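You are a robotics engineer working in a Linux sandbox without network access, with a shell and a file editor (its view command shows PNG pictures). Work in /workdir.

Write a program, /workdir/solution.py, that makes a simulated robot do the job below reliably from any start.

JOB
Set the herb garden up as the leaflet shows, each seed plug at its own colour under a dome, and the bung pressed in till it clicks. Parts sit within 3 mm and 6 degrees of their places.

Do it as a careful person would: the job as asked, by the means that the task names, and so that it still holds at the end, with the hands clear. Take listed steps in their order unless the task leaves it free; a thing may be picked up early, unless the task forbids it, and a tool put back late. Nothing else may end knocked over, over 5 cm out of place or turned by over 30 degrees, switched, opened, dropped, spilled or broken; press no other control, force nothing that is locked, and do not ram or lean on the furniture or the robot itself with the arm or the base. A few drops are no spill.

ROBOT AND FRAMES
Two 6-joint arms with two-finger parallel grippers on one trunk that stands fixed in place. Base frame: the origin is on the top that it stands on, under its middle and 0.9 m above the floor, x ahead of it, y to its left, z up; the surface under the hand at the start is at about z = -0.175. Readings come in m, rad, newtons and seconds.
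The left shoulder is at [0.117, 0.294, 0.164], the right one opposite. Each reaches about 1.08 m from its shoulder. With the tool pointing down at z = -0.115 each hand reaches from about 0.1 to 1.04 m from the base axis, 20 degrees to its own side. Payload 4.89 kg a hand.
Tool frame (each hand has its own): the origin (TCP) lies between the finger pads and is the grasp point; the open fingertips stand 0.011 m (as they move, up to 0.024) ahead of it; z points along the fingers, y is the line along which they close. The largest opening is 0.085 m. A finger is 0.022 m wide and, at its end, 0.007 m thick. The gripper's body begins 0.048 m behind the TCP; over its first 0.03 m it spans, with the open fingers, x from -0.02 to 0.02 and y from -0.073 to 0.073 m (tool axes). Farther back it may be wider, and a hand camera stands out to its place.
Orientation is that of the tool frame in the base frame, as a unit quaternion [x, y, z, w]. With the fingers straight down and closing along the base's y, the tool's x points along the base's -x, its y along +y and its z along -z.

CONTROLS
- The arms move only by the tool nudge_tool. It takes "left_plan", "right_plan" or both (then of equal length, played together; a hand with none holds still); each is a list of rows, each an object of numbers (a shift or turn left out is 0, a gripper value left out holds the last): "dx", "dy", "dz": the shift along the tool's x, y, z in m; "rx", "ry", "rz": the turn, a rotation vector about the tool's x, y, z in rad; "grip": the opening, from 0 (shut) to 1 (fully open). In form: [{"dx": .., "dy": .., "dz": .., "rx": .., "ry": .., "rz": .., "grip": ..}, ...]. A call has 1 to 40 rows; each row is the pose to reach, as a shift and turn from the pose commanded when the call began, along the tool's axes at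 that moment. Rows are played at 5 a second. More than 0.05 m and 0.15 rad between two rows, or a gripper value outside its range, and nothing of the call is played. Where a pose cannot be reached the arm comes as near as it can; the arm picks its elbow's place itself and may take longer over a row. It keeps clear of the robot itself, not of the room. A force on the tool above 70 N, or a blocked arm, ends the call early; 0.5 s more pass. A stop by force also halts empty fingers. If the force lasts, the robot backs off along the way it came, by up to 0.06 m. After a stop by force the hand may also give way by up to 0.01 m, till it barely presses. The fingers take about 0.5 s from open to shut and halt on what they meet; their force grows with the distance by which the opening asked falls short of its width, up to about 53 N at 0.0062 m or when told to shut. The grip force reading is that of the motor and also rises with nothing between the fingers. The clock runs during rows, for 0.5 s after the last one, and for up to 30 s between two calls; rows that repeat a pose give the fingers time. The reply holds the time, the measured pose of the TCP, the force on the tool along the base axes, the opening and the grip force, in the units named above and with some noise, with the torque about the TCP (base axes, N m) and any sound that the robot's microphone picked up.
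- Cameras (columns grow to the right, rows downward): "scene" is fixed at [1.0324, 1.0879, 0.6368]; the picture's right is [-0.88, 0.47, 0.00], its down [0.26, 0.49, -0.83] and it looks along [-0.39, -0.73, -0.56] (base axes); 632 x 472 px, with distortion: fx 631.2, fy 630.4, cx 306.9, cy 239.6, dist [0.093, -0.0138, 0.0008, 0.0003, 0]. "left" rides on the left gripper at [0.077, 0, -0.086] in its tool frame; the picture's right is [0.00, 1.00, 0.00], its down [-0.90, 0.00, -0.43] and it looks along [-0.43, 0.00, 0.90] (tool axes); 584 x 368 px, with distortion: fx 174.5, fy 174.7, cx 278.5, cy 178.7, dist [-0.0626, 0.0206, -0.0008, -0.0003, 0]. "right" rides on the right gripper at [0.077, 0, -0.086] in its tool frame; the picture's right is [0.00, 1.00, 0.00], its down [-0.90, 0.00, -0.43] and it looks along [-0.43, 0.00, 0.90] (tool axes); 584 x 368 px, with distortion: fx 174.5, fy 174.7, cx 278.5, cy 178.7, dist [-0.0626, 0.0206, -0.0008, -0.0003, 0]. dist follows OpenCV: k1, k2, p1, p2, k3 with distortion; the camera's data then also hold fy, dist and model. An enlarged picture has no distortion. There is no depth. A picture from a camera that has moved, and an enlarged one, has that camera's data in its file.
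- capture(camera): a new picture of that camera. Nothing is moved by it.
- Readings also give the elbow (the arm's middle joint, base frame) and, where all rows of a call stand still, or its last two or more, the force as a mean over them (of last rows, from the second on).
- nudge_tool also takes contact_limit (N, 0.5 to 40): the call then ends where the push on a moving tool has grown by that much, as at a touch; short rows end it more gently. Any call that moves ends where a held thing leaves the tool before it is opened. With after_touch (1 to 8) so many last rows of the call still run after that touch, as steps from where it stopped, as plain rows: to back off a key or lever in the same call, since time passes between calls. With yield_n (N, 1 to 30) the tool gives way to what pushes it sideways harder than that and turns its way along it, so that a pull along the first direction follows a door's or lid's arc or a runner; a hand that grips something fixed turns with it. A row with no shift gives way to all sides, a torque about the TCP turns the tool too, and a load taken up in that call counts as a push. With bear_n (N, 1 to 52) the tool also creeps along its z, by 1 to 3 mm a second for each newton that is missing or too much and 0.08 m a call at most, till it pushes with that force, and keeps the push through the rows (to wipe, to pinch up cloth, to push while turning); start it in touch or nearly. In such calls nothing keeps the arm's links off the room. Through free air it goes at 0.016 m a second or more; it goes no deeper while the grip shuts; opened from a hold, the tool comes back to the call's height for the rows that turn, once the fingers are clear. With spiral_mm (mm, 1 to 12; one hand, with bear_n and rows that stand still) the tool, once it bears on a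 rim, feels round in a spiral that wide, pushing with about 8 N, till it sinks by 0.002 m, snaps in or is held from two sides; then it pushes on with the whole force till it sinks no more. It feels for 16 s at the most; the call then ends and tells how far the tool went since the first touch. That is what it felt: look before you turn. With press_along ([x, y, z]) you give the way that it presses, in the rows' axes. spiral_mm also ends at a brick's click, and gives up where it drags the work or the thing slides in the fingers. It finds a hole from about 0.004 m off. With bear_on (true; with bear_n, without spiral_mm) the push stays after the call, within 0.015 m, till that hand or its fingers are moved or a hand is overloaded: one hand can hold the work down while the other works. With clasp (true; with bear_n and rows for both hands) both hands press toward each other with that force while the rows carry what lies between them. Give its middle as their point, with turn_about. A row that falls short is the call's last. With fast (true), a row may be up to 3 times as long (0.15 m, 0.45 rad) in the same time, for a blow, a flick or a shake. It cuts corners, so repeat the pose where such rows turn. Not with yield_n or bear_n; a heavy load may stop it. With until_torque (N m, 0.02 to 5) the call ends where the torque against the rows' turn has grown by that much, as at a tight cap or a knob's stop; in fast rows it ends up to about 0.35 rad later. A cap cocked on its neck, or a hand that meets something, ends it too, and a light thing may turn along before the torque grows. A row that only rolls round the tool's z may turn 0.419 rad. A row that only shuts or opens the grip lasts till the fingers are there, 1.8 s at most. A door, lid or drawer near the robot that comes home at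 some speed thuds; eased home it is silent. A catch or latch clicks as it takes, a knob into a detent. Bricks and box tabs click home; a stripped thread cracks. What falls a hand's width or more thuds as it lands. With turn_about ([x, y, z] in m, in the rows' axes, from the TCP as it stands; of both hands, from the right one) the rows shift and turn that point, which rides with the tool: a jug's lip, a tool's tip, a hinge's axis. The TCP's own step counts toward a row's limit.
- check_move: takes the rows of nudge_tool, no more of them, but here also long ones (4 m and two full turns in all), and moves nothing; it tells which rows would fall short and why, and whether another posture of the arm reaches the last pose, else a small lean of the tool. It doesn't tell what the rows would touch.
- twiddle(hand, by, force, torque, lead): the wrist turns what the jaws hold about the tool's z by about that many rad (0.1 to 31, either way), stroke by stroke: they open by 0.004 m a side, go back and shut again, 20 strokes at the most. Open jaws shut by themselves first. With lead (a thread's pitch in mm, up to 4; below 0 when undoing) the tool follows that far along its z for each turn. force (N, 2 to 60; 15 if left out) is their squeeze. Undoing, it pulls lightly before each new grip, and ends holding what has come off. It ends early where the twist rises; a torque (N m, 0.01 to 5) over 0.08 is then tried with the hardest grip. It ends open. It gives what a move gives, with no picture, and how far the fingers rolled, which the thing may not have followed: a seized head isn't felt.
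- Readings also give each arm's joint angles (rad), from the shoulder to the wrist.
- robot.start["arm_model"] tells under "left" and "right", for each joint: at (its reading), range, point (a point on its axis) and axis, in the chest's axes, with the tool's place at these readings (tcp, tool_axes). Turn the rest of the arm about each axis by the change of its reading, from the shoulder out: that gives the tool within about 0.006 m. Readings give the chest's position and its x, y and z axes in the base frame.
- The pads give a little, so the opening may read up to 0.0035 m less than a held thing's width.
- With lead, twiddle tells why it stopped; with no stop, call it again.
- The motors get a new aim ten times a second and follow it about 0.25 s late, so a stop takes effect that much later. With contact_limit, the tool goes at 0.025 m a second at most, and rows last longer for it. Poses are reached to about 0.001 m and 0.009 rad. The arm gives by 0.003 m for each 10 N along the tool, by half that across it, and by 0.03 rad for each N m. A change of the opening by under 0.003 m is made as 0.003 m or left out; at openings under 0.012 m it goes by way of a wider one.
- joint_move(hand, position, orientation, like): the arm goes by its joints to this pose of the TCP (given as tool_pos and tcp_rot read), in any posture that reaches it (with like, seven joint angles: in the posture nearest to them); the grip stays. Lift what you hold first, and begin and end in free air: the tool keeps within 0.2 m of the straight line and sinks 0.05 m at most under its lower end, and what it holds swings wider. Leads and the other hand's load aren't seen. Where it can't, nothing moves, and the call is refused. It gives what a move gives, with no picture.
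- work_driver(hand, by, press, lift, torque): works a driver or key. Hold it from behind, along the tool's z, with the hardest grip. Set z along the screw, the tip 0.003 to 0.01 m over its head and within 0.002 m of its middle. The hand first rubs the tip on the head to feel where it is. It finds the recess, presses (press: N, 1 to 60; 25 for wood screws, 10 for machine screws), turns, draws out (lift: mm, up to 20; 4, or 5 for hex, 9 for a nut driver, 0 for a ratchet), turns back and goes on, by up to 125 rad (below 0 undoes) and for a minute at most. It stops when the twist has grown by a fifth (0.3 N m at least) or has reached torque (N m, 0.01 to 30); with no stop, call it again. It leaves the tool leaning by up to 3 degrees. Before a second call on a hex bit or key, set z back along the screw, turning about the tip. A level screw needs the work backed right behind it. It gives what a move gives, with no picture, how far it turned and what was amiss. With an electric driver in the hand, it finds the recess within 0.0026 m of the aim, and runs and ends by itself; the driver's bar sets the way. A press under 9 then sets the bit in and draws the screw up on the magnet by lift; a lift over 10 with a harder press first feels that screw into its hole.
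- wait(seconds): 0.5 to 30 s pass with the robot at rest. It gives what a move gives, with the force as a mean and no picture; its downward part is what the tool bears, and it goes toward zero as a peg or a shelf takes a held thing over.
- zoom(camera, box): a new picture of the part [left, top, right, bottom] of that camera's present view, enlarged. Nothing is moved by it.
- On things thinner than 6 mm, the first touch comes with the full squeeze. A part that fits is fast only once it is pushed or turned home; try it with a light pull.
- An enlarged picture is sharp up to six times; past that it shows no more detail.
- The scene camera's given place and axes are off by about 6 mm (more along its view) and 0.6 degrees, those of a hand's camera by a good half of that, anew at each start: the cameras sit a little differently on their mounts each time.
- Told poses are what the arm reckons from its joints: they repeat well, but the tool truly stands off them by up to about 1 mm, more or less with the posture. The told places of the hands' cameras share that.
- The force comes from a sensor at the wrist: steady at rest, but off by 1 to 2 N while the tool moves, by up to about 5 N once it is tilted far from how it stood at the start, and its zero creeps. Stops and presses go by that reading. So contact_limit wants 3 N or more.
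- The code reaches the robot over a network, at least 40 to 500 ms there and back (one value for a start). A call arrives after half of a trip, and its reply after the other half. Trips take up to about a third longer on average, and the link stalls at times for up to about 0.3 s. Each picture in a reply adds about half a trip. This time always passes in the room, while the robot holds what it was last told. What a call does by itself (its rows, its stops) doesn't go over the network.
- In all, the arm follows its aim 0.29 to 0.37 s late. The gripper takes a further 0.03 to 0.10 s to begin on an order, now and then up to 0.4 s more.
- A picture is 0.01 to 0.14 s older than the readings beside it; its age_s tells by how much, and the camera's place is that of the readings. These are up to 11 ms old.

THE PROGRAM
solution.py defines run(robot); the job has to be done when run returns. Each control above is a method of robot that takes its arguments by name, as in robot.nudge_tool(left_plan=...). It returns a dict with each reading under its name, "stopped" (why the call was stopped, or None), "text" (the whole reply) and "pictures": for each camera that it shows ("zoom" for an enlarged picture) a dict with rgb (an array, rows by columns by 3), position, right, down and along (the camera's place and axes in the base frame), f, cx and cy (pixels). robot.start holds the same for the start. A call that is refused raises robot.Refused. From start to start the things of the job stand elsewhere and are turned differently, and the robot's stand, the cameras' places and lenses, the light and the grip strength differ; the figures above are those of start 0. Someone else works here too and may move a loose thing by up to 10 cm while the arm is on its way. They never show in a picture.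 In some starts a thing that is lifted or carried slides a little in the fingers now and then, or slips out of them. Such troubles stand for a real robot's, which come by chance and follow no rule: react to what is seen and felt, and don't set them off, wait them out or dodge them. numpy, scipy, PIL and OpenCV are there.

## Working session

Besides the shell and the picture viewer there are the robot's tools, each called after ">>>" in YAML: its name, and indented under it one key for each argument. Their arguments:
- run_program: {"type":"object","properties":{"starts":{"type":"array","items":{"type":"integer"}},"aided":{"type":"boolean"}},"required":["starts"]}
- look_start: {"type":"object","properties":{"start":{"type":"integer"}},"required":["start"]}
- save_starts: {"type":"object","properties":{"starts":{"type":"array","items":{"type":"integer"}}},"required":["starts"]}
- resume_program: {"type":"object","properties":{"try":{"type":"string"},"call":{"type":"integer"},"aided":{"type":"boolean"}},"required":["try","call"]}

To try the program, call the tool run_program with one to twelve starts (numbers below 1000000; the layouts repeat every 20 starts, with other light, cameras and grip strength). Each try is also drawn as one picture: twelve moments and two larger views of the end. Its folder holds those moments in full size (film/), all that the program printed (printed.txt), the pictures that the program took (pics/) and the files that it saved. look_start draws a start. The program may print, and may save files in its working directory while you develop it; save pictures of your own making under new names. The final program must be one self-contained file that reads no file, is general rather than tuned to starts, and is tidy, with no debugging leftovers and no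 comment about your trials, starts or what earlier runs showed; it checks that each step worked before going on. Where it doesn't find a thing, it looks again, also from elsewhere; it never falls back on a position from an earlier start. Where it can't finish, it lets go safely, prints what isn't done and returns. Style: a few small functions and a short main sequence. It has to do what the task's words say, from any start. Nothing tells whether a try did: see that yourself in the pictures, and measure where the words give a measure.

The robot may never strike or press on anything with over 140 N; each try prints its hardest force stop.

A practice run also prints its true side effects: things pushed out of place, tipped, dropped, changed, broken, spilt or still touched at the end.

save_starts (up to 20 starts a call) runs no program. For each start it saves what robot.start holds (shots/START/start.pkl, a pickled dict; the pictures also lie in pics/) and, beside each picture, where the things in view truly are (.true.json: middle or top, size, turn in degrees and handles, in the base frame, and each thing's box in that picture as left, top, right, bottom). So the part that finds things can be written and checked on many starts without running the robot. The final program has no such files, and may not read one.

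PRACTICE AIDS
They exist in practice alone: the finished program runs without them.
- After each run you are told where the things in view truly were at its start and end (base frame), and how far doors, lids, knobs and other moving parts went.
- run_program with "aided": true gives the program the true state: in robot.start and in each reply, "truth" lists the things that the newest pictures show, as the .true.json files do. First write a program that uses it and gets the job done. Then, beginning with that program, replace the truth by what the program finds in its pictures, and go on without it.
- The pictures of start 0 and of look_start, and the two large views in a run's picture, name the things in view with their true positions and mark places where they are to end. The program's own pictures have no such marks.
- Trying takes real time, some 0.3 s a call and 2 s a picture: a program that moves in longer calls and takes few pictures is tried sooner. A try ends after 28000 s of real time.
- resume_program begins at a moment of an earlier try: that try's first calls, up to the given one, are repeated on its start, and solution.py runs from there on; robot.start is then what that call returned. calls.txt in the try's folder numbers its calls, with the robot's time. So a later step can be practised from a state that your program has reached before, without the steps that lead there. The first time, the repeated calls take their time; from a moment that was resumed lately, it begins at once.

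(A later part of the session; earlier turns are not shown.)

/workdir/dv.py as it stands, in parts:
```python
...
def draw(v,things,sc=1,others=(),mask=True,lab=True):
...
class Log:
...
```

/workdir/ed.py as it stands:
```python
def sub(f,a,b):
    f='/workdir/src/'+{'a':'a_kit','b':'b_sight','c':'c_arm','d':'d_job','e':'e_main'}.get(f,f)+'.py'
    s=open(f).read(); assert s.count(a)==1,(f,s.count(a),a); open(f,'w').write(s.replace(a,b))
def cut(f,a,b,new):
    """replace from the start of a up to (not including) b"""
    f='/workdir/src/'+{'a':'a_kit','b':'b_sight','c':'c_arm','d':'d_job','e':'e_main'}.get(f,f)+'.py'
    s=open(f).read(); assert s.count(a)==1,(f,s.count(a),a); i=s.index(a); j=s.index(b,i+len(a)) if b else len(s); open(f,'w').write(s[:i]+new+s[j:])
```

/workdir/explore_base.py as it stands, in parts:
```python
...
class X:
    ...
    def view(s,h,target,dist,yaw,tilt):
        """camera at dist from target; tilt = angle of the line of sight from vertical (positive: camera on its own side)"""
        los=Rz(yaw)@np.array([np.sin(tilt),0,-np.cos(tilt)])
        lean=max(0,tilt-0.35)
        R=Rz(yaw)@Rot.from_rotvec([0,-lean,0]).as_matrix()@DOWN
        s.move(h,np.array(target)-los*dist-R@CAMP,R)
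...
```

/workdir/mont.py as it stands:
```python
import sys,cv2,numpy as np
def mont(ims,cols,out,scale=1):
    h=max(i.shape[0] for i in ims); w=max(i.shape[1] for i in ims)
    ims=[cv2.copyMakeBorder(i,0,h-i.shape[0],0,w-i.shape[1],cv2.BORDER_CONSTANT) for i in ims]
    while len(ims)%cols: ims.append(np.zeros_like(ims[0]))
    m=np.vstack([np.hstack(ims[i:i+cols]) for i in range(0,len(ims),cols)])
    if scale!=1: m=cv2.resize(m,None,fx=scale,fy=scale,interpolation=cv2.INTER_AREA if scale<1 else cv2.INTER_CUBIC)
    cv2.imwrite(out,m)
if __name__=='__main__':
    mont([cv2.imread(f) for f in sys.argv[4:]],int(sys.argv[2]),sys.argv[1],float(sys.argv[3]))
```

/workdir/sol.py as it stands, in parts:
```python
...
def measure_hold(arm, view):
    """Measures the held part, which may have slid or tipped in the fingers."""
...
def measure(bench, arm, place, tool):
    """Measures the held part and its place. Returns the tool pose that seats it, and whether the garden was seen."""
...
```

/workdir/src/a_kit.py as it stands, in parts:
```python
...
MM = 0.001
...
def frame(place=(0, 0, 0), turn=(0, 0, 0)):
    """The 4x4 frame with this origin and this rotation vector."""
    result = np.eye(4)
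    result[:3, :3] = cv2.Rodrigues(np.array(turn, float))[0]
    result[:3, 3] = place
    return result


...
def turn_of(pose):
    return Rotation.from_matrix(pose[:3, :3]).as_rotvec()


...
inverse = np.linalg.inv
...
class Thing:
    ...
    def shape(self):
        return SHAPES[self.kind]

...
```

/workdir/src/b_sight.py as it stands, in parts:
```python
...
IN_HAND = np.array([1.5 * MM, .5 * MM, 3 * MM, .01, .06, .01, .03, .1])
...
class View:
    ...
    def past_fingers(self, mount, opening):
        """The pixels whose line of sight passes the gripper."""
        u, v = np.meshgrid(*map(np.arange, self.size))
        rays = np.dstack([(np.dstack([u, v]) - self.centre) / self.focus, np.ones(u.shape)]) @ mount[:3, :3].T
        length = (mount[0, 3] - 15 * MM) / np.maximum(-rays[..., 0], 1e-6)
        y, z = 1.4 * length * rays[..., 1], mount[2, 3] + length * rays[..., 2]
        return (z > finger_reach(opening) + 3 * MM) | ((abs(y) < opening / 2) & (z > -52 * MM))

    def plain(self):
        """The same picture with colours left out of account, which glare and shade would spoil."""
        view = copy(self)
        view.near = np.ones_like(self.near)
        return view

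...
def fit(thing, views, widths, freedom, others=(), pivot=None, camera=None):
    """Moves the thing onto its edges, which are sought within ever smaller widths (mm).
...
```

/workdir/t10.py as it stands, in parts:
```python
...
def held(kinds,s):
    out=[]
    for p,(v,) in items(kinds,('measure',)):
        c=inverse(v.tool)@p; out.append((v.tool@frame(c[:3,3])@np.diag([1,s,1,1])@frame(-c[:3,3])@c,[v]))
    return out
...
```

```bash
cd /workdir && cat src/e_main.py; cat build.sh; cat dev.py; cat ed.py
```

```text
# ---------------------------------------------------------------- grasps

# where the fingertips go on an upright part (y, z), its width there, and the opening that grips it
GRASPS = {'pump': (0, 19, 32, 27), 'deck': (-29, 9, 12, 5), 'cup': (0, 34, 36, 30.5), 'dome': (0, 5, 44, 39),
          'bung': (0, 13, 22, 13), 'post': (0, 100, 16, 9), 'lamp': (0, 5, 30, 21),
          **{seed: (0, 42, 17, 12.5) for seed in SEEDS}}
# the same for one that has toppled (z, width, opening)
WAISTS = {'pump': (18, 32, 27), 'cup': (31.5, 44, 38), 'dome': (10, 44, 39), 'bung': (13, 22, 15), 'post': (112, 16, 9),
          **{seed: (33, 24.5, 18.5) for seed in SEEDS}}
LEANS = (-.8, -.55, 0, .55, .8, 1.05)
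HOVER = 25 * MM


@dataclass
class Grasp:
    """The tool's frame in the part's, the part's width and the opening that grips it."""
    tool: np.ndarray
    width: float
    shut: float
    cost: float
    seats: bool     # whether the part can be put in its place when held so

    @property
    def open(self):
        return self.width + 9 * MM

    def is_made(self, opening):
        return max(self.shut + 1.2 * MM, self.width - 5.5 * MM) < opening < self.width + 3 * MM


@dataclass(eq=False)
class Place:
    """Where a part belongs: its offset from its host, and how far it slides in (mm)."""
    kind: str
    host: 'Place'
    offset: tuple
    depth: float
    thing: Thing = None

    def poses(self):
        """The poses in which the part sits right."""
        seat = self.host.thing.pose @ frame(np.array(self.offset) * MM)
        count = SHAPES[self.kind].turns or 24
        return [seat @ spin(2 * PI * k / count) for k in range(count)]

    def nearest(self, pose):
        """The right pose that is least turned from this one."""
        seat = min(self.poses(), key=lambda seat: np.linalg.norm(turn_of(inverse(seat) @ pose)))
        return seat if SHAPES[self.kind].turns else seat @ spin(turn_of(inverse(seat) @ pose)[2])


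@dataclass
class Plan:
    """A way to pick a thing up. With a rest, the tool pose for that, the thing is first put down the right way up."""
    cost: float
    arm: Arm
    thing: Thing
    grasp: Grasp
    rest: np.ndarray = None

    @property
    def tool(self):
        return self.thing.pose @ self.grasp.tool


def upright_grasps(thing):
    """Grasps from above the part's top."""
    y, z, width, shut = np.array(GRASPS[thing.kind]) * MM
    count = {0: 24, 1: 2, 4: 4}[thing.shape.turns]
    for lean, turn in product((0, .17, -.17, .35, -.35), range(count)):
        tool = pointing((0, y, z + (4 + 11 * abs(np.sin(lean))) * MM), PI / 2 + 2 * PI * turn / count, lean)
        yield Grasp(tool @ frame((0, 0, 4 * MM - finger_reach(width))), width, shut, abs(lean) + thing.tilt / 2, True)


def waist_grasps(thing):
    """Grasps across a toppled part, with the fingers closing along a level line."""
    z, width, shut = np.array(WAISTS[thing.kind]) * MM
    waist, axis = carry(thing.pose, z * UP), thing.pose[:3, 2]
    room = waist[2] - thing.points()[:, 2].min() - 2 * MM
    for turn, lean in product(np.arange(0, 2 * PI, PI if abs(axis[2]) < .97 else PI / 6), LEANS):
        beyond = min((room - 11 * MM * abs(np.sin(lean))) / np.cos(lean), 7 * MM)
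        tool = pointing(waist, np.arctan2(axis[1], axis[0]) + turn, lean) @ frame((0, 0, beyond - finger_reach(width)))
        yield Grasp(inverse(thing.pose) @ tool, width, shut, .6, thing.kind == 'post')


def end_grasps(thing):
    """Grasps on both ends of a part that lies too close to something to be taken by its waist."""
    length, axis = 2 * thing.shape.middle[2], thing.pose[:3, 2]
    for turn, lean in product((PI / 2, -PI / 2), (0, .3, -.3)):
        tool = pointing(thing.middle, np.arctan2(axis[1], axis[0]) + turn, lean) @ frame((0, 0, 5 * MM - finger_reach(length)))
        yield Grasp(inverse(thing.pose) @ tool, length, length - 6 * MM, .8, False)


def grasps(thing):
    if thing.tilt < .8:
        yield from upright_grasps(thing)
    if thing.tilt > .3 and thing.kind in WAISTS:
        yield from waist_grasps(thing)
    if abs(thing.tilt - PI / 2) < .35 and not thing.shape.turns:
        yield from end_grasps(thing)


def overlook(tool, height):
    """A pose above and beside the tool's, from which the camera sees past the fingers."""
    return pointing(tool[:3, 3] + carry(spin(heading(tool)), (.025, .02, height)), heading(tool), np.clip(lean_of(tool), -.35, .35))


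def pick_height(bench, thing, tool):
    return max(bench.level + .1, thing.points()[:, 2].max() + .045) + .024 - tool[2, 3]


def way_cost(bench, arm, tool, height, grasp, ignore=None):
    """The cost of going down to a pose with the fingers just open, and of looking at it from above."""
    if tool[2, 2] > -.45:
        return 9
    poses = [tool, raised(tool, height / 3), raised(tool, height * 2 / 3), overlook(tool, height)]
    costs = [bench.cost(arm, pose, grasp.open, ignore=ignore) for pose in poses]
    return max(costs) if max(costs[2:]) < 1 else 9


def pick_cost(bench, plan):
    return way_cost(bench, plan.arm, plan.tool, pick_height(bench, plan.thing, plan.tool), plan.grasp, plan.thing)


def best_seat(bench, arm, place, hold, grasp):
    """The cost and tool pose of the easiest way to seat a part that is held so."""
    return min(((way_cost(bench, arm, tool, place.depth * MM + 2 * HOVER, grasp, place.host.thing), tool)
                for tool in (seat @ inverse(hold) for seat in place.poses())), key=lambda way: way[0])


def righting_cost(bench, arm, part, opening, ignore):
    """The cost of leaning over the top of a lying part, as a hand must that is to stand it up."""
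    yaw = np.arctan2(part.pose[1, 2], part.pose[0, 2])
    return min(bench.cost(arm, pointing(part.middle + .02 * UP, yaw + turn, lean), opening, .02, ignore)
               for turn, lean in ((0, .8), (PI, -.8)))


def best_rest(bench, plan):
    """The cost and tool pose of the best way to put a toppled part down: upright, or else at least lying free."""
    thing, arm, lean = plan.thing, plan.arm, lean_of(plan.tool)
    axis = (spin(-heading(plan.tool)) @ thing.pose)[:3, 2]
    leans = {tilt: lean + wrap(tilt - np.arctan2(axis[0], axis[2])) for tilt in (0, PI / 2, -PI / 2)}
    if abs(axis[1]) > .7:
        leans = {PI / 2: 0}
    ways = [(9, None)]
    for tilt in [tilt for tilt in leans if LEANS[0] - .05 < leans[tilt] < LEANS[-1] + .05]:
        for spot, yaw in product(bench.free_spots(thing), np.arange(8) * PI / 4):
            tool = pointing((0, 0, 0), yaw, leans[tilt])
            part = Thing(thing.kind, tool @ inverse(plan.grasp.tool))
            tool[:3, 3] = spot - (*part.middle[:2], part.points()[:, 2].min())
            cost = way_cost(bench, arm, tool, .09, plan.grasp, thing) + .1 * gap(tool, plan.tool)
            if tilt:
                part.pose = tool @ inverse(plan.grasp.tool)
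                cost += .8 + min(righting_cost(bench, arm, part, plan.grasp.open, thing), 1)
            ways.append((cost + .3 * abs(tool[1, 3] - arm.base[1]), tool))
    return min(ways, key=lambda way: way[0])


def best_plan(bench, things, place, failed):
    """The arm, thing and grasp that serve best both to pick the part and to put it down again; None if there are none."""
    plans = [Plan(0, arm, thing, grasp) for thing in things for arm in bench.arms for grasp in grasps(thing)]
    for plan in plans:
        plan.cost = (bench.cost(plan.arm, plan.tool, plan.grasp.open, ignore=plan.thing) + plan.grasp.cost
                     + .3 * abs(plan.tool[1, 3] - plan.arm.base[1]) + max(.55 - plan.thing.score, 0)
                     + sum(.3 * np.exp(-np.linalg.norm((plan.tool - tool)[:3] * (1, 1, 1, 50))) for tool in failed))
    best = Plan(6, None, None, None)
    for plan in sorted(plans, key=lambda plan: plan.cost)[:48]:
        if plan.cost + .03 > best.cost:
            break
        if plan.grasp.seats:
            cost, _ = best_seat(bench, plan.arm, place, inverse(plan.grasp.tool), plan.grasp)
        else:
            cost, plan.rest = best_rest(bench, plan)
        plan.cost += max(pick_cost(bench, plan) - .06, 0) + max(cost - .06, 0)
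        best = min(best, plan, key=lambda plan: plan.cost)
    return best if best.arm else None


# ---------------------------------------------------------------- picking and placing

def inspect(bench, arm, thing):
    """Measures the thing and notes its neighbours. If it has gone, looks for it round about and says so."""
    centre = thing.middle
    view = arm.look(np.vstack([thing.points(), around(centre, .07)]))
    bench.loose.remove(thing)
    fit(thing, [view.plain()], (8, 4, 2, 1, .6), LOOSE, bench.built)
    bench.scan(view, SMALL, centre, .11)
    rivals = [other.score for other in bench.loose if other.kind != thing.kind and other.overlaps(thing)]
    if thing.score > (.42 if thing.tilt < .3 else .3) and judge(thing, [view], bench.built) >= max(rivals, default=0):
        bench.loose = [other for other in bench.loose if not other.overlaps(thing)] + [thing]
        return True
    bench.scan(arm.look(), [thing.kind], centre, .25)
    if not any(other.kind == thing.kind and np.linalg.norm(other.middle - centre) < .15 for other in bench.loose):
        bench.seek(thing)
    return False


def pick(bench, plan):
    """Carries out the plan if the thing is where it was expected. Tells whether the hand holds it."""
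    arm, thing, grasp = plan.arm, plan.thing, plan.grasp
    aimed, expected, height = plan.tool, pick_cost(bench, plan), pick_height(bench, thing, plan.tool)
    if not bench.travel(arm, overlook(aimed, height), grasp.open) or not inspect(bench, arm, thing):
        return False
    if gap(plan.tool, aimed) > 12 * MM or pick_cost(bench, plan) > max(expected + .2, .5):
        return False
    arm.move(raised(plan.tool, height))
    arm.settle(raised(plan.tool, height - 30 * MM))
    if not arm.feel(plan.tool, 4, 4 * MM) or gap(arm.pose, plan.tool) < 2.5 * MM:
        arm.grip(grasp.shut)
        if grasp.is_made(arm.opening):
            bench.take(thing)
            arm.held, arm.grasp, arm.origin, arm.hold = thing, grasp, arm.pose, inverse(arm.pose) @ thing.pose
            arm.hold[1, 3] = inverse(grasp.tool)[1, 3]
            return True
        arm.grip(grasp.open)
    arm.move(raised(plan.tool, height))
    return False


def let_go(arm):
    """Opens the fingers and draws the hand up clear of the part."""
    part, arm.held, tool = arm.held, None, arm.pose
    part.pose = tool @ arm.hold
    arm.grip(arm.grasp.open)
    height = part.points()[:, 2].max() + .07 - tool[2, 3]
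    arm.follow(between(tool, raised(tool, height), .015) + [raised(tool, height)])
    arm.move(overlook(tool, height))
    return part


def put_down(bench, arm, rest):
    """Sets the held part down by touch: at the rest, or where it is if the way there is barred."""
    bench.travel(arm, raised(rest, .03))
    foot = Thing(arm.held.kind, arm.pose @ arm.hold).points()[:, 2].min()
    arm.feel(raised(arm.pose, bench.level - .01 - foot), 4)
    return let_go(arm)


def fetch(bench, place):
    """Picks a part for the place, standing it up first if need be, and returns the arm that holds it."""
    failed = []
    for _ in range(12):
        things = bench.candidates(place.kind)
        if not things:
            raise Stuck(f'no {place.kind} was found')
        astray = [thing for thing in things if bench.is_on_garden(thing)]
        plan = best_plan(bench, astray or things, place, failed)
        if plan is None:
            for thing in astray or things:
                bench.doubt(thing)
        elif not pick(bench, plan):
            failed.append(plan.tool)
        elif plan.rest is None:
            return plan.arm
        else:
            bench.seek(put_down(bench, plan.arm, plan.rest))
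    raise Stuck(f'the {place.kind} could not be picked up')


def measure_hold(arm, view):
    """Measures the held part, which may have slid or tipped in the fingers."""
    pads = arm.pose @ frame((0, 0, .015))
    tips = (0, -.07, .07, -.14, .14, -.21, .21) if arm.held.shape.turns else (0,)
    fits = [fit(Thing(arm.held.kind, pads @ frame(turn=(0, tip, 0)) @ inverse(pads) @ arm.pose @ arm.hold),
                [view.plain()], (8, 4, 2, 1, .6, .4), IN_HAND, pivot=pads) for tip in tips]
    best, _ = max(zip(fits, tips), key=lambda pair: pair[0].score - abs(pair[1]) / 8)
    if best.score > .3:
        arm.hold = inverse(arm.pose) @ best.pose
    arm.held.pose, arm.held.score = arm.pose @ arm.hold, best.score


def measure(bench, arm, place, tool):
    """Measures the held part and its place. Returns the tool pose that seats it, and whether the garden was seen."""
    part, host = arm.held, place.host.thing
    mouth = raised(place.nearest(tool @ arm.hold), place.depth * MM)[:3, 3]
    view = arm.look(np.vstack([carry(arm.pose @ arm.hold, part.shape.rims[:, :3]), around(mouth, .045)]))
    measure_hold(arm, view)
    seen = bench.track(view, [part])
    if seen and host.kind in ('cup', 'post'):
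        lean = .02 * (host.kind == 'post')
        others = [thing for thing in bench.built + [part] if thing is not host]
        again = fit(Thing(host.kind, host.pose), [view], (2, 1, .6), (MM, MM, 0, lean, lean, .01, 0, 0), others)
        host.pose = again.pose if again.score > .3 else host.pose
    return place.nearest(tool @ arm.hold) @ inverse(arm.hold), seen


def press_home(bench, arm, place, tool):
    """Presses the bung till it clicks. A new grip, a quarter turn round, sets straight one that has gone askew."""
    home = place.nearest(tool @ arm.hold)
    across = min((home @ spin(turn) @ inverse(arm.hold) for turn in (PI / 2, -PI / 2)),
                 key=lambda pose: bench.cost(arm, pose, arm.grasp.open, ignore=place.host.thing))
    arm.press()
    for pose in (across, tool, across):
        if arm.clicked:
            return
        part, arm.held = arm.held, None
        arm.grip(arm.grasp.open)
        arm.settle(raised(pose, 5 * MM))
        arm.held = part
        arm.grip(arm.grasp.shut)
        arm.press()
    if not arm.clicked:
        let_go(arm)
        raise Stuck('the bung would not click')


def ease_in(bench, arm, place, tool):
    """Lowers the part by touch, feeling round for the mouth if it lands on the rim. Tells whether it went home."""
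    arm.clicked = False
    above = raised(tool, (place.depth + 4) * MM)
    if arm.feel(above, 8, 5 * MM):
        return False
    arm.settle(above)
    arm.feel(raised(tool, -4 * MM), 5)
    if place.kind == 'bung':
        press_home(bench, arm, place, tool)
    elif arm.pose[2, 3] > tool[2, 3] + 2.5 * MM:
        arm.wiggle()
    return place.kind == 'bung' or arm.pose[2, 3] < tool[2, 3] + 2.5 * MM


def seat(bench, arm, place):
    """Carries the held part to its place and puts it in. Tells whether that worked."""
    height = place.depth * MM + HOVER
    for attempt in range(3):
        if attempt:
            bench.regard()
        cost, tool = best_seat(bench, arm, place, arm.hold, arm.grasp)
        if cost > 6 or not bench.travel(arm, raised(tool, height)):
            continue
        for _ in range(3):
            aimed, (tool, seen) = tool, measure(bench, arm, place, tool)
            if gap(tool, aimed) < 2.5 * MM:
                break
            arm.move(raised(tool, height))
        if attempt and arm.held.score < .3:
            break
        if attempt or (seen and arm.held.score > .3):
            if ease_in(bench, arm, place, tool):
                return True
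            arm.move(raised(tool, height))
    return False


def sits_right(bench, arm, place, part):
    """Checks by sight that the part is in its place."""
    view = arm.look(np.vstack([part.points(), around(part.middle, .05)]))
    bench.track(view, [part])
    part.pose = right = place.poses()[0]
    fit(part, [view.plain()], (5, 2.5, 1, .6), PLACED, bench.built)
    error = inverse(right) @ part.pose
    if part.score < .4 or abs(error[2, 3]) > 3 * MM or gap(right, part.pose) > 6 * MM or np.linalg.norm(turn_of(error)) > .1:
        return False
    part.pose = frame((*error[:2, 3] @ right[:2, :2].T, 0)) @ right
    fit(part, [view.plain()], (1.5, 1, .6), SEATED, bench.built)
    if part.kind == 'deck':
        bench.shift(part.pose @ inverse(right))
    return True


def assemble(bench, place):
    """Fetches a part, seats it and checks it. One that falls or sits badly is looked for and taken again."""
    for _ in range(6):
        try:
            arm = fetch(bench, place)
            if not seat(bench, arm, place):
                part = put_down(bench, arm, arm.origin)
            elif sits_right(bench, arm, place, part := let_go(arm)):
                place.thing = part
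                bench.built.append(part)
                return
            bench.seek(part)
        except Slipped as slip:
            any(map(bench.seek, slip.args))
    raise Stuck(f'the {place.kind} does not sit right')


def colours_of(view, deck):
    """The seed colour that is marked beside each hole."""
    hues = [np.angle(np.mean(np.exp(1j * np.radians(view.sample(view.hsv[..., 0], carry(
        deck.pose, [((x + k) * MM, y * MM, 6 * MM) for k in range(-10, 11, 2)]))[0])))) for x, y in MARKS]
    return max(permutations(SEEDS), key=lambda seeds: sum(np.cos(hue - np.radians(COLOURS[seed][0]))
                                                          for hue, seed in zip(hues, seeds)))


def steps(bench):
    """The places in the leaflet's order."""
    tank = Place('tank', None, (0, 0, 0), 0, bench.survey())
    yield Place('pump', tank, (*CRADLE, 12), 10)
    bench.regard()
    yield (deck := Place('deck', tank, (0, 0, 62), 8))
    seeds = colours_of(bench.regard(), deck.thing)
    cups = [Place('cup', deck, (*hole, -24), 30) for hole in HOLES]
    yield from cups
    for cup, seed in zip(cups, seeds):
        yield Place(seed, cup, (0, 0, 3), 39)
    for cup in cups:
        yield Place('dome', cup, (0, 0, 32.5), 26)
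    yield Place('bung', deck, (*BUNG_HOLE, 0), 6)
    yield (post := Place('post', tank, (*SOCKET, 45), 25))
    yield Place('lamp', post, (0, 0, 125), 20)


def park(bench):
    """Sets down whatever is still held and takes both hands up and aside."""
    for arm in sorted(bench.arms, key=lambda arm: arm.held is None):
        if arm.held:
            with suppress(Slipped):
                put_down(bench, arm, arm.origin)
        if arm.rests:
            bench.travel(arm, arm.rests[len(arm.rests) // 2][0], WIDEST)


def run(robot):
    bench = Bench(robot)
    try:
        for place in steps(bench):
            assemble(bench, place)
    except (Stuck, robot.Refused) as reason:
        left = Counter(KIT) - Counter(thing.kind for thing in bench.built)
        print(f'Stopped: {reason}. Not done:', ', '.join(f'{count} x {kind}' for kind, count in left.items()))
    park(bench)
#!/bin/bash
# build.sh [dev-file...] : sol.py = clean program, solution.py = sol.py + dev hooks
cd /workdir; cat src/[a-e]_*.py > sol.py; cat sol.py "$@" > solution.py

# ================================================================ dev hooks
import pickle as _pk, time as _tm, sys as _sys, traceback as _tb
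LOG = dict(views=[], fits=[], notes=[], events=[])
_out = []; HARD = 1700
def say(*a): _out.append(' '.join(map(str, a)))
def _f(p):
    z = p[:3, 2]
    return '(%.1f %.1f %.1f) y%.0f t%.1f' % (*(p[:3, 3] * 1000), np.degrees(np.arctan2(p[1, 0], p[0, 0])), np.degrees(np.arccos(np.clip(z[2], -1, 1))))
def _v(x): return '[' + ' '.join('%.1f' % a for a in x) + ']'
_look = Arm.look
def _look2(self, points=None):
    v = _look(self, points); v.id = len(LOG['views'])
    LOG['views'].append(dict(hand=self.name, tool=self.pose, opening=self.opening, cal=self.correction.copy(), told=v.told, truth=LOG.get('truth'), t=self.readings['t'], who=_sys._getframe(1).f_code.co_name,
                             pic={k: x for k, x in LOG['pic'].items() if k != 'rgb'}, png=cv2.imencode('.png', LOG['pic']['rgb'])[1]))
    return v
Arm.look = _look2
_fit = fit
def fit(thing, views, widths, *a, **k):
    first = thing.pose.copy(); r = _fit(thing, views, widths, *a, **k)
    who = _sys._getframe(1).f_code.co_name
    if who not in ('find', 'guesses') or thing.score > .3: LOG['fits'].append(dict(who=who, kind=thing.kind, views=[v.id for v in views], first=first, pose=thing.pose.copy(), score=thing.score, others=[(o.kind, o.pose.copy()) for o in k.get('others', ())]))
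    if who not in ('find', '<listcomp>', 'guesses'):
        d = inverse(first) @ thing.pose
        say('  fit', who, thing.kind, [v.id for v in views], _f(thing.pose), 's%.2f' % thing.score + ('/%.2f' % judge(thing, views, k.get('others', ()), .03) if who == 'track' else ''), 'moved', _v((thing.pose - first)[:3, 3] * 1000), _v(np.degrees(turn_of(d))),
              ('cal ' + _v(k['camera'] * 1000)) if k.get('camera') is not None else '')
    return r
class _Spy:
    def __init__(s, r): s.r = r; s.start = r.start; s.Refused = r.Refused; s.n = 0
    def __getattr__(s, name):
        def call(**k):
            rep = getattr(s.r, name)(**k); s.n += 1
            if rep.get('t', 0) > HARD: raise RuntimeError('hard time cap')
            if rep.get('pictures'): LOG['pic'] = list(rep['pictures'].values())[0]; LOG['truth'] = rep.get('truth')
            extra = {a: b for a, b in rep.items() if not a.startswith(('left_', 'right_', 'chest', 'stopped')) and a not in ('t', 'text', 'pictures', 'truth') and 'joints allow' not in a and 'so far' not in a}
            h = 'left' if 'left_plan' in k else 'right'
            if name == 'nudge_tool' and (rep['stopped'] or extra or len(k) > 1 or len(k[h + '_plan'][0]) < 3 or len(k[h + '_plan']) == 2):
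                st = (rep['stopped'] or '').replace('the force on the tool changed by as much as was asked', 'touch').replace('; the commanded pose', '|').split('|')[0].split('): ')[-1]
                say('  #%d t%.0f' % (s.n, rep['t']), h, ' '.join('%s=%s' % (a, b) for a, b in k.items() if 'plan' not in a and a != 'press_along'), _v(np.array(rep[h + '_tool_pos']) * 1000), 'F', _v(rep[h + '_wrist_force']), 'open %.1f' % (rep[h + '_opening'] * 1000), rep[h + '_grip_force'], st[:200], ('!! ' + str(extra)) if extra else '')
            LOG['notes'].append((s.n, name, rep['text']))
            return rep
        return call
def _wrap(name, before=None, after=None):
    old = globals()[name]
    def new(*a, **k):
        if before: before(*a, **k)
        r = old(*a, **k)
        if after: after(r, *a, **k)
        return r
    globals()[name] = new
def _a(bench, place):
    say('==', place.kind, place.offset, 'cpu %.0f' % _tm.process_time(), 'call', bench.arms[0].robot.n)
    if place.kind == 'pump':
        for t in bench.loose + bench.scenery: say('  loose', t.kind, _f(t.pose), round(t.score, 2))
_wrap('assemble', _a)
_wrap('best_plan', None, lambda r, b, things, *a: say('  NO PLAN', [(t.kind, _f(t.pose)) for t in things]) if r is None else say('  plan cost %.2f' % r.cost, r.arm.name, _f(r.thing.pose), 'tool', _v(r.tool[:3, 3] * 1000), 'y%.0f l%.0f' % (np.degrees(heading(r.tool)), np.degrees(lean_of(r.tool))), 'of', len(things), '' if r.rest is None else 'REST %s y%.0f l%.0f' % (_v(r.rest[:3, 3] * 1000), np.degrees(heading(r.rest)), np.degrees(lean_of(r.rest)))))
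_guesses = Bench.guesses
def _guesses2(self, last, views, reach):
    e = dict(kind=last.kind, last=last.pose.copy(), centre=last.middle, reach=reach, views=[v.id for v in views], built=[(t.kind, t.pose.copy()) for t in self.built], loose=[(t.kind, t.pose.copy()) for t in self.loose], level=self.level)
    LOG['events'].append(e); r = _guesses(self, last, views, reach); e['found'] = [(t.pose.copy(), t.score) for t in r]
    say('  SEEK' if reach > .15 else '    CLOSE', len(LOG['events']) - 1, last.kind, e['views'], ' | '.join('%s t%.0f %.2f' % (_v(t.middle * 1000), np.degrees(t.tilt), t.score) for t in r[:2])); return r
Bench.guesses = _guesses2
_wrap('ease_in', None, lambda r, b, arm, place, tool: say('  eased', place.kind, r, 'off', _v((arm.pose - tool)[:3, 3] * 1000)))
_wrap('sits_right', None, lambda r, bench, arm, place, part: say('  sits', place.kind, r, 'in tank', _f(inverse(bench.built[0].pose) @ part.pose)))
_wrap('colours_of', None, lambda r, *a: say('  colours', r))
def _after_park(r, bench):
    if not bench.built: return
    rb = bench.arms[0].robot; p = rb.start['pictures']['scene']
    d = carry(bench.built[0].pose, (0, 0, .09)) - np.array(p['position']); z = d @ np.array(p['along'])
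    u, v = p['cx'] + p['f'] * (d @ np.array(p['right'])) / z, p['cy'] + p['f'] * (d @ np.array(p['down'])) / z
    h = p['f'] * .17 / z
    rb.zoom(camera='scene', box=[int(max(u - h, 0)), int(max(v - .75 * h, 0)), int(min(u + h, 631)), int(min(v + .75 * h, 471))])
    say('END t %.0f' % bench.arms[0].readings['t'], 'tank', _f(bench.built[0].pose))
_wrap('park', None, _after_park)
_run = run
def run(robot):
    t0 = _tm.time(); c0 = _tm.process_time()
    try:
        _run(_Spy(robot))
    except Exception:
        say(_tb.format_exc()); raise
    finally:
        LOG.pop('pic', 0); _pk.dump(LOG, open('log.pkl', 'wb')); open('dev.txt', 'w').write('\n'.join(_out) + '\n'); print('real %.0f s cpu %.0f s' % (_tm.time() - t0, _tm.process_time() - c0))
def sub(f,a,b):
    f='/workdir/src/'+{'a':'a_kit','b':'b_sight','c':'c_arm','d':'d_job','e':'e_main'}.get(f,f)+'.py'
    s=open(f).read(); assert s.count(a)==1,(f,s.count(a),a); open(f,'w').write(s.replace(a,b))
def cut(f,a,b,new):
    """replace from the start of a up to (not including) b"""
    f='/workdir/src/'+{'a':'a_kit','b':'b_sight','c':'c_arm','d':'d_job','e':'e_main'}.get(f,f)+'.py'
    s=open(f).read(); assert s.count(a)==1,(f,s.count(a),a); i=s.index(a); j=s.index(b,i+len(a)) if b else len(s); open(f,'w').write(s[:i]+new+s[j:])
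```

```bash
cd /workdir && cat t15.py; echo ------; cat t14.py; echo -----; cat fake.py; echo -----; cat dv.py; echo ----; cat sm.py; ls; ls runs 2>/dev/null | tail -30
```

```text
from dv import *
import sol
ims=[]
class A: pass
_fit=sol.fit; R=[]
def f2(*a,**k): r=_fit(*a,**k); R.append(r); return r
sol.fit=f2
for r,kind,idx in (('018_start17','lamp',(79,81,83,89,96)),('019_start5','lamp',(36,)),('019_start17','lamp',(24,)),('015_start2','lamp',(86,)),('015_start0','lamp',(85,)),('018_start17','post',(72,74,76)),('015_start0','post',(82,)),('015_start0','deck',None),('015_start2','deck',None),('018_start17','deck',None)):
  L=Log(r)
  for f in [f for f in L.fits if f['who']=='measure' and f['kind']==kind and (idx is None or f['views'][0] in idx)]:
    i=f['views'][0]; v=L.view(i); a=A(); a.pose=v.tool; a.hold=inverse(v.tool)@f['first']; a.held=Thing(kind,f['first'].copy()); R.clear()
    sol.measure_hold(a,v); t=a.held; d=inverse(f['first'])@t.pose
    pitch=lambda p: np.degrees(turn_of(inverse(v.tool)@p@inverse(f['first'])@v.tool)[1])
    print(r,kind,i,round(t.score,2),(d[:3,3]*1000).round(1),'pitch %.1f'%pitch(t.pose),'|',' '.join('%.0f:%.2f'%(pitch(x.pose),x.score) for x in R))
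    im=draw(v,[t],2.4,lab=False); ims.append(im[250:,470:900])
mont(ims[:4],4,'v/a.png',.9)
------
from bm import *
L=Log('018_start11'); e=L.L['events'][1]; b=bench_of(L,e,11)
print([ (t.kind,(t.middle*1000).round()) for t in b.loose], [(t.kind,t.pose.round(2)) for t in b.scenery])
pump=Thing('pump',frame((.2063,.3084,.004)),.7); b.loose.append(pump)
tank=Place('tank',None,(0,0,0),0,b.built[0]); place=Place('pump',tank,(*CRADLE,12),10)
for arm in b.arms:
    print(arm.name,arm.base,len(arm.rests),[(p[:3,3]*1000).round() for p,_ in arm.rests])
    rows=[]
    for g in grasps(pump):
        p=Plan(0,arm,pump,g); h=pick_height(b,pump,p.tool)
        c=[b.cost(arm,q,g.open,ignore=pump) for q in (p.tool,raised(p.tool,h),overlook(p.tool,h))]
        rows.append((max(c),np.degrees(heading(p.tool)).round(),np.degrees(lean_of(p.tool)).round(),np.round(c,2),g))
    rows.sort(key=lambda r:r[0])
    for r in rows[:4]: print('  ',r[:4],'seat',round(best_seat(b,arm,place,inverse(r[4].tool),r[4])[0],2))
-----
from dv import *
class Fake:
    Refused=Exception
    def __init__(s,start): s.start=pickle.load(open(f'/workdir/shots/{start%20}/start.pkl','rb'))
def bench_of(L,e,start):
    b=Bench(Fake(start)); b.level=e['level']; b.built=[Thing(k,p.copy(),.7) for k,p in e['built']]; b.loose=[Thing(k,p.copy(),.7) for k,p in e['loose']]
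    b.scenery=[Thing('leaflet',f['pose'],f['score']) for f in L.fits if f['kind']=='leaflet' and f['who']=='survey']
    for arm in b.arms:
        rests=[frame(arm.base*(1,1,0),(0,0,arm.side*sw))@pointing((.44,0,b.level+.4),0) for sw in(-.2,0,.3,.6,.9)]
        rests=[p for p in rests if b.cost(arm,p,.085,.025)<.5] or rests[:1]
        arm.rests=[(p,arm.balls(p,.085)[0]) for p in rests]
    return b
def parse(t):
    d={}
    for l in t.split('\n'):
        k,_,v=l.partition(': ')
        try: d[k]=eval(v)
        except Exception: pass
    return d
-----
import numpy as np, cv2, pickle, json, time
from sol import *
from mont import mont
def tool_of(d,h):
    T=np.eye(4); T[:3,:3]=Rotation.from_quat(d[h+'_tcp_rot']).as_matrix(); T[:3,3]=d[h+'_tool_pos']; return T
def mkview(pic,tool,op,cal=None):
    v=View(pic,tool,op,np.zeros(6) if cal is None else cal); v.rgb=pic['rgb']; return v
def draw(v,things,sc=1,others=(),mask=True,lab=True):
    im=np.ascontiguousarray(v.rgb[...,::-1])
    if mask:
        c,_=cv2.findContours(v.clear.astype(np.uint8),cv2.RETR_LIST,cv2.CHAIN_APPROX_NONE); im=cv2.drawContours(im.copy(),c,-1,(255,255,0),1)
    im=cv2.resize(im,None,fx=sc,fy=sc,interpolation=cv2.INTER_CUBIC)
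    for t in things:
        P=v.edges(t,[o for o in others if o is not t])[0]; U=v.project(P)
        for u in U:
            if abs(u).max()<3000: cv2.circle(im,(int(((u[0]+.5)*sc-.5)*16),int(((u[1]+.5)*sc-.5)*16)),12,(255,0,255),-1,cv2.LINE_AA,4)
        u=v.project(t.pose[:3,3])*sc
        if lab and abs(u).max()<3000: cv2.putText(im,'%s %.2f'%(t.kind[:4],t.score),(int(u[0])+8,int(u[1])),0,0.4,(0,255,255),1,cv2.LINE_AA)
    return im
NAMES={'herb garden tank':'tank','little water pump':'pump','planting deck':'deck','black net cup':'cup','clear sprouting dome':'dome','basil seed plug':'green','dill seed plug':'yellow','thyme seed plug':'red','chive seed plug':'purple','mint seed plug':'blue'}
def truth_things(T):
    out=[]
    for t in T:
        k=NAMES.get(t['name'])
        if k:
            p=frame([*t['centre'][:2],t['foot_top_z'][0]],(0,0,np.radians(t['yaw'])))
            if k=='tank': p=p@frame((0,-.017,0))
            out.append(Thing(k,p))
    return out
def yaw_of(p): return np.degrees(np.arctan2(p[1,0],p[0,0]))
import glob
class Log:
    def __init__(s,run):
        s.dir=glob.glob(f'/workdir/runs/{run}*')[0]; s.L=pickle.load(open(s.dir+'/log.pkl','rb')); s.V=s.L['views']; s.fits=s.L['fits']
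        s.cal={h:np.zeros(6) for h in('left','right')}
        for v in s.V: s.cal[v['hand']]=v['cal']
    def view(s,i,cal='last'):
        d=s.V[i]; pic=dict(d['pic'],rgb=cv2.imdecode(d['png'],1))
        c=s.cal[d['hand']].copy() if isinstance(cal,str) else (np.zeros(6) if cal is None else cal)
        v=mkview(pic,d['tool'],d['opening'],c); v.id=i; v.hand=d['hand']; v.tool=d['tool']; v.truth=truth_things(d['truth'] or []) if d.get('truth') else []; return v

def recal(L,TT):
    """calibrate offline from views 6..13 with the tank started at its true pose"""
    for idx in ((6,7,8,9),(10,11,12,13)):
        h=L.V[idx[0]]['hand']; c=np.zeros(6); vs=[L.view(i,c) for i in idx]; t=Thing('tank',TT[0].pose.copy())
        fit(t,vs,(12,8,5,3,2,1.5,1),STANDING*(1,1,1,1,1,1),camera=c); L.cal[h]=c; print(h,(c*1000).round(1),round(t.score,2),((t.pose-TT[0].pose)[:3,3]*1000).round(1))
def truth0(r):
    n=int(r.split('start')[1])%20
    return truth_things(json.load(open(f'/workdir/shots/{n}/pics/000_scene.true.json'))['things'])

from scipy.optimize import least_squares
import sol
def tune(kind,build,p0,items,widths,free=(1,1,0,0,0,1),quiet=False):
    """items: list of (pose, views, others). Fits shape params (dict) and poses together."""
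    keys=list(p0); p=np.array([p0[k] for k in keys],float); free=np.flatnonzero(free); poses=[it[0].copy() for it in items]
    mk=lambda p: build(type('P',(),dict(zip(keys,p))))
    for w in widths:
        SHAPES[kind]=mk(p); M=[]
        for n,(pose,it) in enumerate(zip(poses,items)):
            t=Thing(kind,pose)
            for v in it[1]:
                pts,px,nr,wt=v.match(t,w*MM,it[2] if len(it)>2 else ())
                if not len(pts): continue
                eye=carry(inverse(pose),v.pose[:3,3]); rows=t.shape.edges(eye)[:,:3]
                idx=np.linalg.norm(pts[:,None]-rows,axis=2).argmin(1); M.append((n,v,eye,idx,px,nr,np.sqrt(wt),rows))
        # linearise the shape
        D=[]
        for j in range(len(p)):
            q=p.copy(); q[j]+=1e-3; sh=mk(q); d=[]
            for m in M:
                r=sh.edges(m[2])[:,:3]; near=np.linalg.norm(m[7][m[3]][:,None]-r,axis=2).argmin(1); e=(r[near]-m[7][m[3]])/1e-3; e[np.linalg.norm(e,axis=1)>.02]=0; d.append(e)
            D.append(d)
        def mv(x,n):
            u=np.zeros(6); u[free]=x[len(p)+n*len(free):][:len(free)]; return poses[n]@frame(u[:3]*MM,u[3:]*.01)
        def res(x):
            out=[]
            for i,(n,v,eye,idx,px,nr,wt,rows) in enumerate(M):
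                P=rows[idx]+sum(D[j][i]*x[j] for j in range(len(p))); out.append(((v.project(carry(mv(x,n),P))-px)*nr).sum(1)*wt)
            return np.concatenate(out+[x*.05])
        r=least_squares(res,np.zeros(len(p)+len(items)*len(free)),loss='cauchy',f_scale=max(.6,.15*w*MM/items[0][1][0].pixel(poses[0][:3,3])),max_nfev=8)
        poses=[mv(r.x,n) for n in range(len(items))]; p=p+r.x[:len(p)]
    SHAPES[kind]=mk(p); print(kind,{k:round(float(x),2) for k,x in zip(keys,p)},'med res',np.median(abs(r.fun)).round(2))
    return [Thing(kind,q,judge(Thing(kind,q),it[1])) for q,it in zip(poses,items)]
def crop(v,things,size=460,k=.7,on=None,show=True):
    U=v.project((on or things[0]).points()); c=(U.min(0)+U.max(0))/2; h=np.ptp(U,axis=0).max()*k
    sc=size/(2*h); im=draw(v,things if show else [],sc,mask=False,lab=False); im=cv2.copyMakeBorder(im,900,900,900,900,0)
    x,y=np.clip((c-h)*sc+900,0,None).astype(int); return im[y:y+size,x:x+size].copy()
----
"""sm.py RUN... : short account of a run"""
import sys,re
for r in sys.argv[1:]:
    print('#####',r); cur='';
    for l in open(f'runs/{r}/dev.txt'):
        l=re.sub(r"(, )?'hardest press[^,]*, trunk or arm so far': '\d+ N', 'stops so far': \d+|(, )?'stops so far': \d+",'',l.rstrip()).replace('!! {}','').replace('np.float64','').replace("!! {'heard': 'thud'}",'')
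        if l.startswith('=='): cur=l; n=0; continue
        if 'plan cost' in l: n+=1
        if re.search(r'SEEK|CLOSE|DROP|STUCK|NO PLAN|END|False|Traceback|Error|left the tool|above 70|blocked|spiral',l) or ('plan cost' in l and (n>1 or 'REST' in l or float(l.split()[2])>1)) or ('!!' in l and 'snap' not in l) or (' sits ' in l and n>1):
            if cur: print(cur); cur=''
            print(l[:170])
armtest.py
b2.py
b3.py
bm.py
build.sh
bv.py
c1.py
cal1.pkl
ch.py
dev.py
dv.py
ed.py
exp.py
explore_base.py
fake.py
fin.py
geo.py
inject.py
m1.py
m2.py
m3.py
m4.py
m5.py
m6.py
m7.py
mont.py
pics
runs
short.py
shots
sm.py
sol.py
sol_old.py
solution.py
src
start0
t1.py
t10.py
t11.py
t12.py
t13.py
t14.py
t15.py
t16.py
t2.py
t3.py
t4.py
t5.py
t6.py
t9.py
v
005_start1
006_start0
007_start0
007_start11
007_start17
008_start1
009_start1
009_start2
009_start4
010_start3
010_start4
010_start5
011_start0
011_start4
012_start0
012_start4
013_start2
013_start7
014_start2
014_start7
015_start0
015_start2
016_start1
016_start3
017_start1
017_start5
018_start11
018_start17
019_start17
019_start5
```

```bash
cd /workdir && python - <<'E'
from ed import *
sub('b',"z > -52 * MM","z > -48 * MM")
cut('e',"def measure_hold(arm, view):","def measure(bench",'''def measure_hold(arm, view):
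    """Measures the held part, which may have slid or tipped in the fingers."""
    pads, expected = arm.pose @ frame((0, 0, .015)), arm.pose @ arm.hold
    kind, angular = arm.held.kind, arm.held.shape.turns > 0
    widths = (4, 2, 1, .6, .4) if angular else (8, 4, 2, 1, .6, .4)
    fits = [fit(Thing(kind, pads @ frame(turn=(0, tip, 0)) @ inverse(pads) @ expected), [view.plain()], widths, IN_HAND,
                pivot=pads) for tip in ((0, -.07, .07, -.14, .14, -.21, .21) if angular else (0,))]
    best = max(fits, key=lambda part: part.score - np.linalg.norm(turn_of(inverse(expected) @ part.pose)) / 2)
    if best.score > .3:
        arm.hold = inverse(arm.pose) @ best.pose
    arm.held.pose, arm.held.score = arm.pose @ arm.hold, best.score


''')
E
./build.sh; python t15.py
```

```text
018_start17 lamp 79 0.58 [0.1 0.9 1.5] pitch 5.9 | 3:0.39 -4:0.27 6:0.58 -5:0.25 6:0.58 -10:0.24 12:0.37
018_start17 lamp 81 0.53 [-0.1  1.3  0.7] pitch 6.2 | 1:0.35 -4:0.33 5:0.51 -4:0.32 6:0.53 -11:0.24 8:0.44
018_start17 lamp 83 0.53 [0.1 1.5 0.6] pitch 7.8 | -0:0.31 -2:0.31 3:0.36 -6:0.25 8:0.53 -12:0.22 12:0.37
018_start17 lamp 89 0.46 [ 0.2 -0.2  0.5] pitch 0.2 | 0:0.46 -4:0.39 2:0.37 -7:0.29 8:0.39 -12:0.28 12:0.38
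018_start17 lamp 96 0.69 [-0.1 -0.2  0.2] pitch 1.0 | 1:0.69 -2:0.51 5:0.60 -7:0.26 7:0.51 -11:0.17 8:0.53
019_start5 lamp 36 0.57 [ 0.4 -0.3  0.5] pitch -0.2 | -0:0.57 -4:0.49 2:0.43 -5:0.46 9:0.40 -11:0.40 12:0.37
019_start17 lamp 24 0.44 [-0.  -0.1  1. ] pitch 0.6 | 1:0.44 -2:0.42 4:0.31 -9:0.29 9:0.34 -11:0.30 12:0.36
015_start2 lamp 86 0.55 [-0.3 -0.   0.9] pitch 0.5 | 0:0.55 -1:0.53 2:0.45 -8:0.41 8:0.33 -8:0.41 11:0.38
015_start0 lamp 85 0.45 [ 0.5 -0.1 -0.8] pitch -0.6 | -1:0.45 -4:0.40 5:0.33 -6:0.46 9:0.36 -10:0.36 11:0.32
018_start17 post 72 0.74 [-0.2  0.2  0. ] pitch 0.1 | 0:0.74 -1:0.73 4:0.65 -5:0.54 9:0.57 -12:0.34 11:0.39
018_start17 post 74 0.63 [ 4.7 -0.5 -0.4] pitch -2.5 | -1:0.55 -2:0.63 5:0.47 -7:0.55 8:0.41 -9:0.57 13:0.34
018_start17 post 76 0.57 [ 5.3 -0.   0. ] pitch -2.8 | 1:0.55 -3:0.57 1:0.54 -6:0.55 7:0.41 -10:0.54 12:0.30
015_start0 post 82 0.65 [ 0.4  0.9 -0.5] pitch -0.3 | -0:0.65 -1:0.59 4:0.46 -7:0.39 9:0.55 -10:0.32 9:0.55
015_start0 deck 19 0.74 [-0.1 -0.2  1.5] pitch 0.4 | 0:0.74 -5:0.53 0:0.74 -9:0.42 8:0.49 -13:0.27 11:0.39
015_start2 deck 19 0.75 [-0.2 -1.1 -2.2] pitch -3.9 | -4:0.75 -4:0.75 6:0.39 -8:0.56 8:0.33 -13:0.49 10:0.24
018_start17 deck 20 0.74 [-0.1  0.   0.5] pitch 0.6 | 1:0.74 -3:0.59 1:0.74 -8:0.51 7:0.41 -10:0.44 12:0.33
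```

```bash
cd /workdir && grep -n -A45 '^== post' runs/018_start17/dev.txt | cut -c1-190 | sed "s/'hardest press.*//" | head -60; cat > t17.py <<'E'
from dv import *
import sol
class A: pass
ims=[]
for r,kind,idx in (('018_start17','post',(72,74,76)),('015_start0','post',(82,))):
  L=Log(r)
  for f in [f for f in L.fits if f['who']=='measure' and f['kind']==kind and (idx is None or f['views'][0] in idx)]:
    i=f['views'][0]; v=L.view(i); a=A(); a.pose=v.tool; a.hold=inverse(v.tool)@f['first']; a.held=Thing(kind,f['first'].copy())
    sol.measure_hold(a,v); t=a.held
    im=draw(v,[t],2,lab=False); ims.append(im[:,380:800])
mont(ims[:4],4,'v/a.png',1)
E
python t17.py
```

```text
320:== post (0, 83, 45) cpu 117 call 428
321-  plan cost 0.29 right (573.7 -45.2 -170.5) y-0 t0.0 tool [573.7 -45.2 -46.1] y-0 l0 of 1 
322-  fit inspect post [71] (573.7 -45.1 -170.5) y0 t0.0 s0.73 moved [-0.0 0.1 0.1] [0.0 0.0 0.4] 
323-  #435 t933 right contact_limit=4 [573.6 -45.3 -46.8] F [0.5 -0.5 -0.7] open 25.4 0.1  
324-  #436 t935 right  [573.5 -45.4 -46.9] F [0.2 -0.4 -0.5] open 16.0 31.8  
325-  fit measure post [72] (625.6 171.9 -80.0) y18 t4.1 s0.64 moved [-7.3 -2.0 0.1] [0.3 3.9 -0.0] 
326-  fit track deck [72] (553.6 147.8 -112.6) y-72 t0.0 s0.67/0.85 moved [0.2 -0.3 0.0] [0.0 0.0 -0.0] 
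327-  #439 t942 right contact_limit=8 [632.3 173.8 24.3] F [0.6 0.0 -1.0] open 16.0 32.7  
328-  #443 t948 right contact_limit=5 [632.0 174.0 19.7] F [0.6 0.1 0.0] open 16.0 32.0 touch 
329-  #444 t965 right bear_n=10 spiral_mm=3 [631.2 176.5 19.7] F [-1.4 -2.5 7.4] open 16.0 32.8  !! {'the right tool went since the first touch': [-0.001, 0.0024, -0.0002]}
330-  eased post False off [-0.8 2.4 25.5]
331-  fit regard deck [73] (553.9 147.2 -112.6) y-72 t0.0 s0.80 moved [-0.0 -0.1 0.0] [0.0 0.0 0.1] 
332-  fit regard tank [73] (554.4 148.0 -174.6) y-72 t0.0 s0.75 moved [-0.1 0.7 0.0] [0.0 0.0 -0.0] 
333-  fit measure post [74] (631.9 172.3 -82.1) y18 t0.8 s0.61 moved [-2.1 -1.1 -2.4] [-0.1 1.0 0.0] 
334-  fit track deck [74] (553.7 147.5 -112.6) y-72 t0.0 s0.69/0.88 moved [-0.2 0.4 0.0] [0.0 0.0 -0.2] 
335-  #454 t994 right contact_limit=8 [631.9 175.0 26.1] F [0.6 -0.5 -1.3] open 16.0 32.6  
336-  #458 t1000 right contact_limit=5 [631.8 174.7 19.2] F [0.4 -0.1 -0.2] open 16.0 32.7 touch 
337-  #459 t1017 right bear_n=10 spiral_mm=3 [629.4 174.8 18.9] F [2.1 -1.8 6.4] open 16.0 32.1  !! {'the right tool went since the first touch': [-0.0027, 0.0, -0.0004]}
338-  eased post False off [-2.6 0.0 22.3]
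339-  fit regard deck [75] (553.9 147.4 -112.6) y-72 t0.0 s0.79 moved [-0.0 -0.0 0.0] [0.0 0.0 0.0] 
340-  fit regard tank [75] (554.4 148.2 -174.6) y-72 t0.0 s0.72 moved [0.1 -0.0 0.0] [0.0 0.0 -0.0] 
341-  fit measure post [76] (633.7 174.6 -79.0) y18 t0.5 s0.59 moved [1.3 0.4 -0.3] [-0.1 -0.7 -0.0] 
342-  fit track deck [76] (553.6 147.8 -112.6) y-72 t0.0 s0.70/0.88 moved [-0.3 0.5 0.0] [0.0 0.0 -0.2] 
343-  #469 t1046 right contact_limit=8 [633.1 174.2 26.3] F [0.3 -0.2 -0.8] open 16.0 32.4  
344-  #473 t1052 right contact_limit=5 [632.4 174.6 21.6] F [0.5 -0.1 0.2] open 16.0 32.0 touch 
345-  #474 t1059 right bear_n=10 spiral_mm=3 [630.2 175.3 -3.4] F [0.5 0.0 0.3] open 16.0 32.8 it sank and bears again, or is held from two sides !! {'the right tool went since the first tou
346-  eased post True off [-2.1 0.4 -0.2]
347-  #475 t1060 right  [630.1 175.3 -3.4] F [0.7 -0.2 -0.4] open 25.0 0.1  
348-  fit track deck [77] (553.8 148.0 -112.6) y-72 t0.0 s0.73/0.91 moved [0.2 0.1 0.0] [0.0 0.0 0.1] 
349-  fit sits_right post [77] (633.0 174.6 -129.4) y-72 t0.1 s0.75 moved [-0.2 -0.0 0.2] [-0.1 0.1 -0.2] 
350-  fit sits_right post [77] (633.4 174.5 -129.6) y-72 t0.0 s0.73 moved [0.4 -0.0 0.0] [0.0 0.0 -0.2] 
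351-  sits post True in tank (0.1 83.2 45.0) y-0 t0.0
352-== lamp (0, 0, 125) cpu 122 call 478
353-  plan cost 0.32 right (518.1 -181.7 -171.9) y90 t0.0 tool [518.1 -181.7 -143.3] y0 l0 of 1 
354-  fit inspect lamp [78] (518.0 -180.3 -171.2) y90 t0.0 s0.72 moved [-0.2 1.4 0.7] [0.0 0.0 0.0] 
355-  #487 t1083 right contact_limit=4 [517.3 -180.3 -143.2] F [0.4 -0.3 -0.7] open 38.6 0.1  
356-  #488 t1084 right  [517.3 -180.1 -142.3] F [0.6 -0.1 -0.3] open 30.0 45.7  
357-  fit measure lamp [79] (634.9 174.6 39.4) y-72 t1.4 s0.28 moved [0.6 0.1 -1.0] [1.4 0.1 0.0] 
358-  fit track deck [79] (553.7 147.9 -112.6) y-72 t0.0 s0.68/0.83 moved [-0.1 -0.0 0.0] [0.0 0.0 -0.0] 
359-  fit measure post [79] (633.3 174.3 -129.6) y-72 t0.1 s0.65 moved [-0.0 -0.1 0.0] [0.0 -0.1 -0.0] 
360-  fit regard deck [80] (553.7 147.2 -112.6) y-72 t0.0 s0.80 moved [-0.0 -0.0 0.0] [0.0 0.0 0.0] 
361-  fit regard tank [80] (554.2 148.0 -174.6) y-72 t0.0 s0.66 moved [0.0 -0.1 0.0] [0.0 0.0 0.0] 
362-  fit measure lamp [81] (632.3 173.6 39.6) y-72 t2.4 s0.34 moved [-0.4 -0.1 -0.3] [-2.0 0.0 0.1] 
363-  fit track deck [81] (554.1 147.6 -112.6) y-72 t0.0 s0.68/0.83 moved [0.5 0.4 0.0] [0.0 0.0 -0.1] 
364-  fit measure post [81] (633.7 174.2 -129.6) y-72 t0.2 s0.68 moved [-0.0 0.1 0.0] [0.1 -0.0 0.0] 
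365-  #501 t1124 right contact_limit=8 [632.8 174.8 48.9] F [0.1 -0.3 -1.5] open 30.0 45.4  
```

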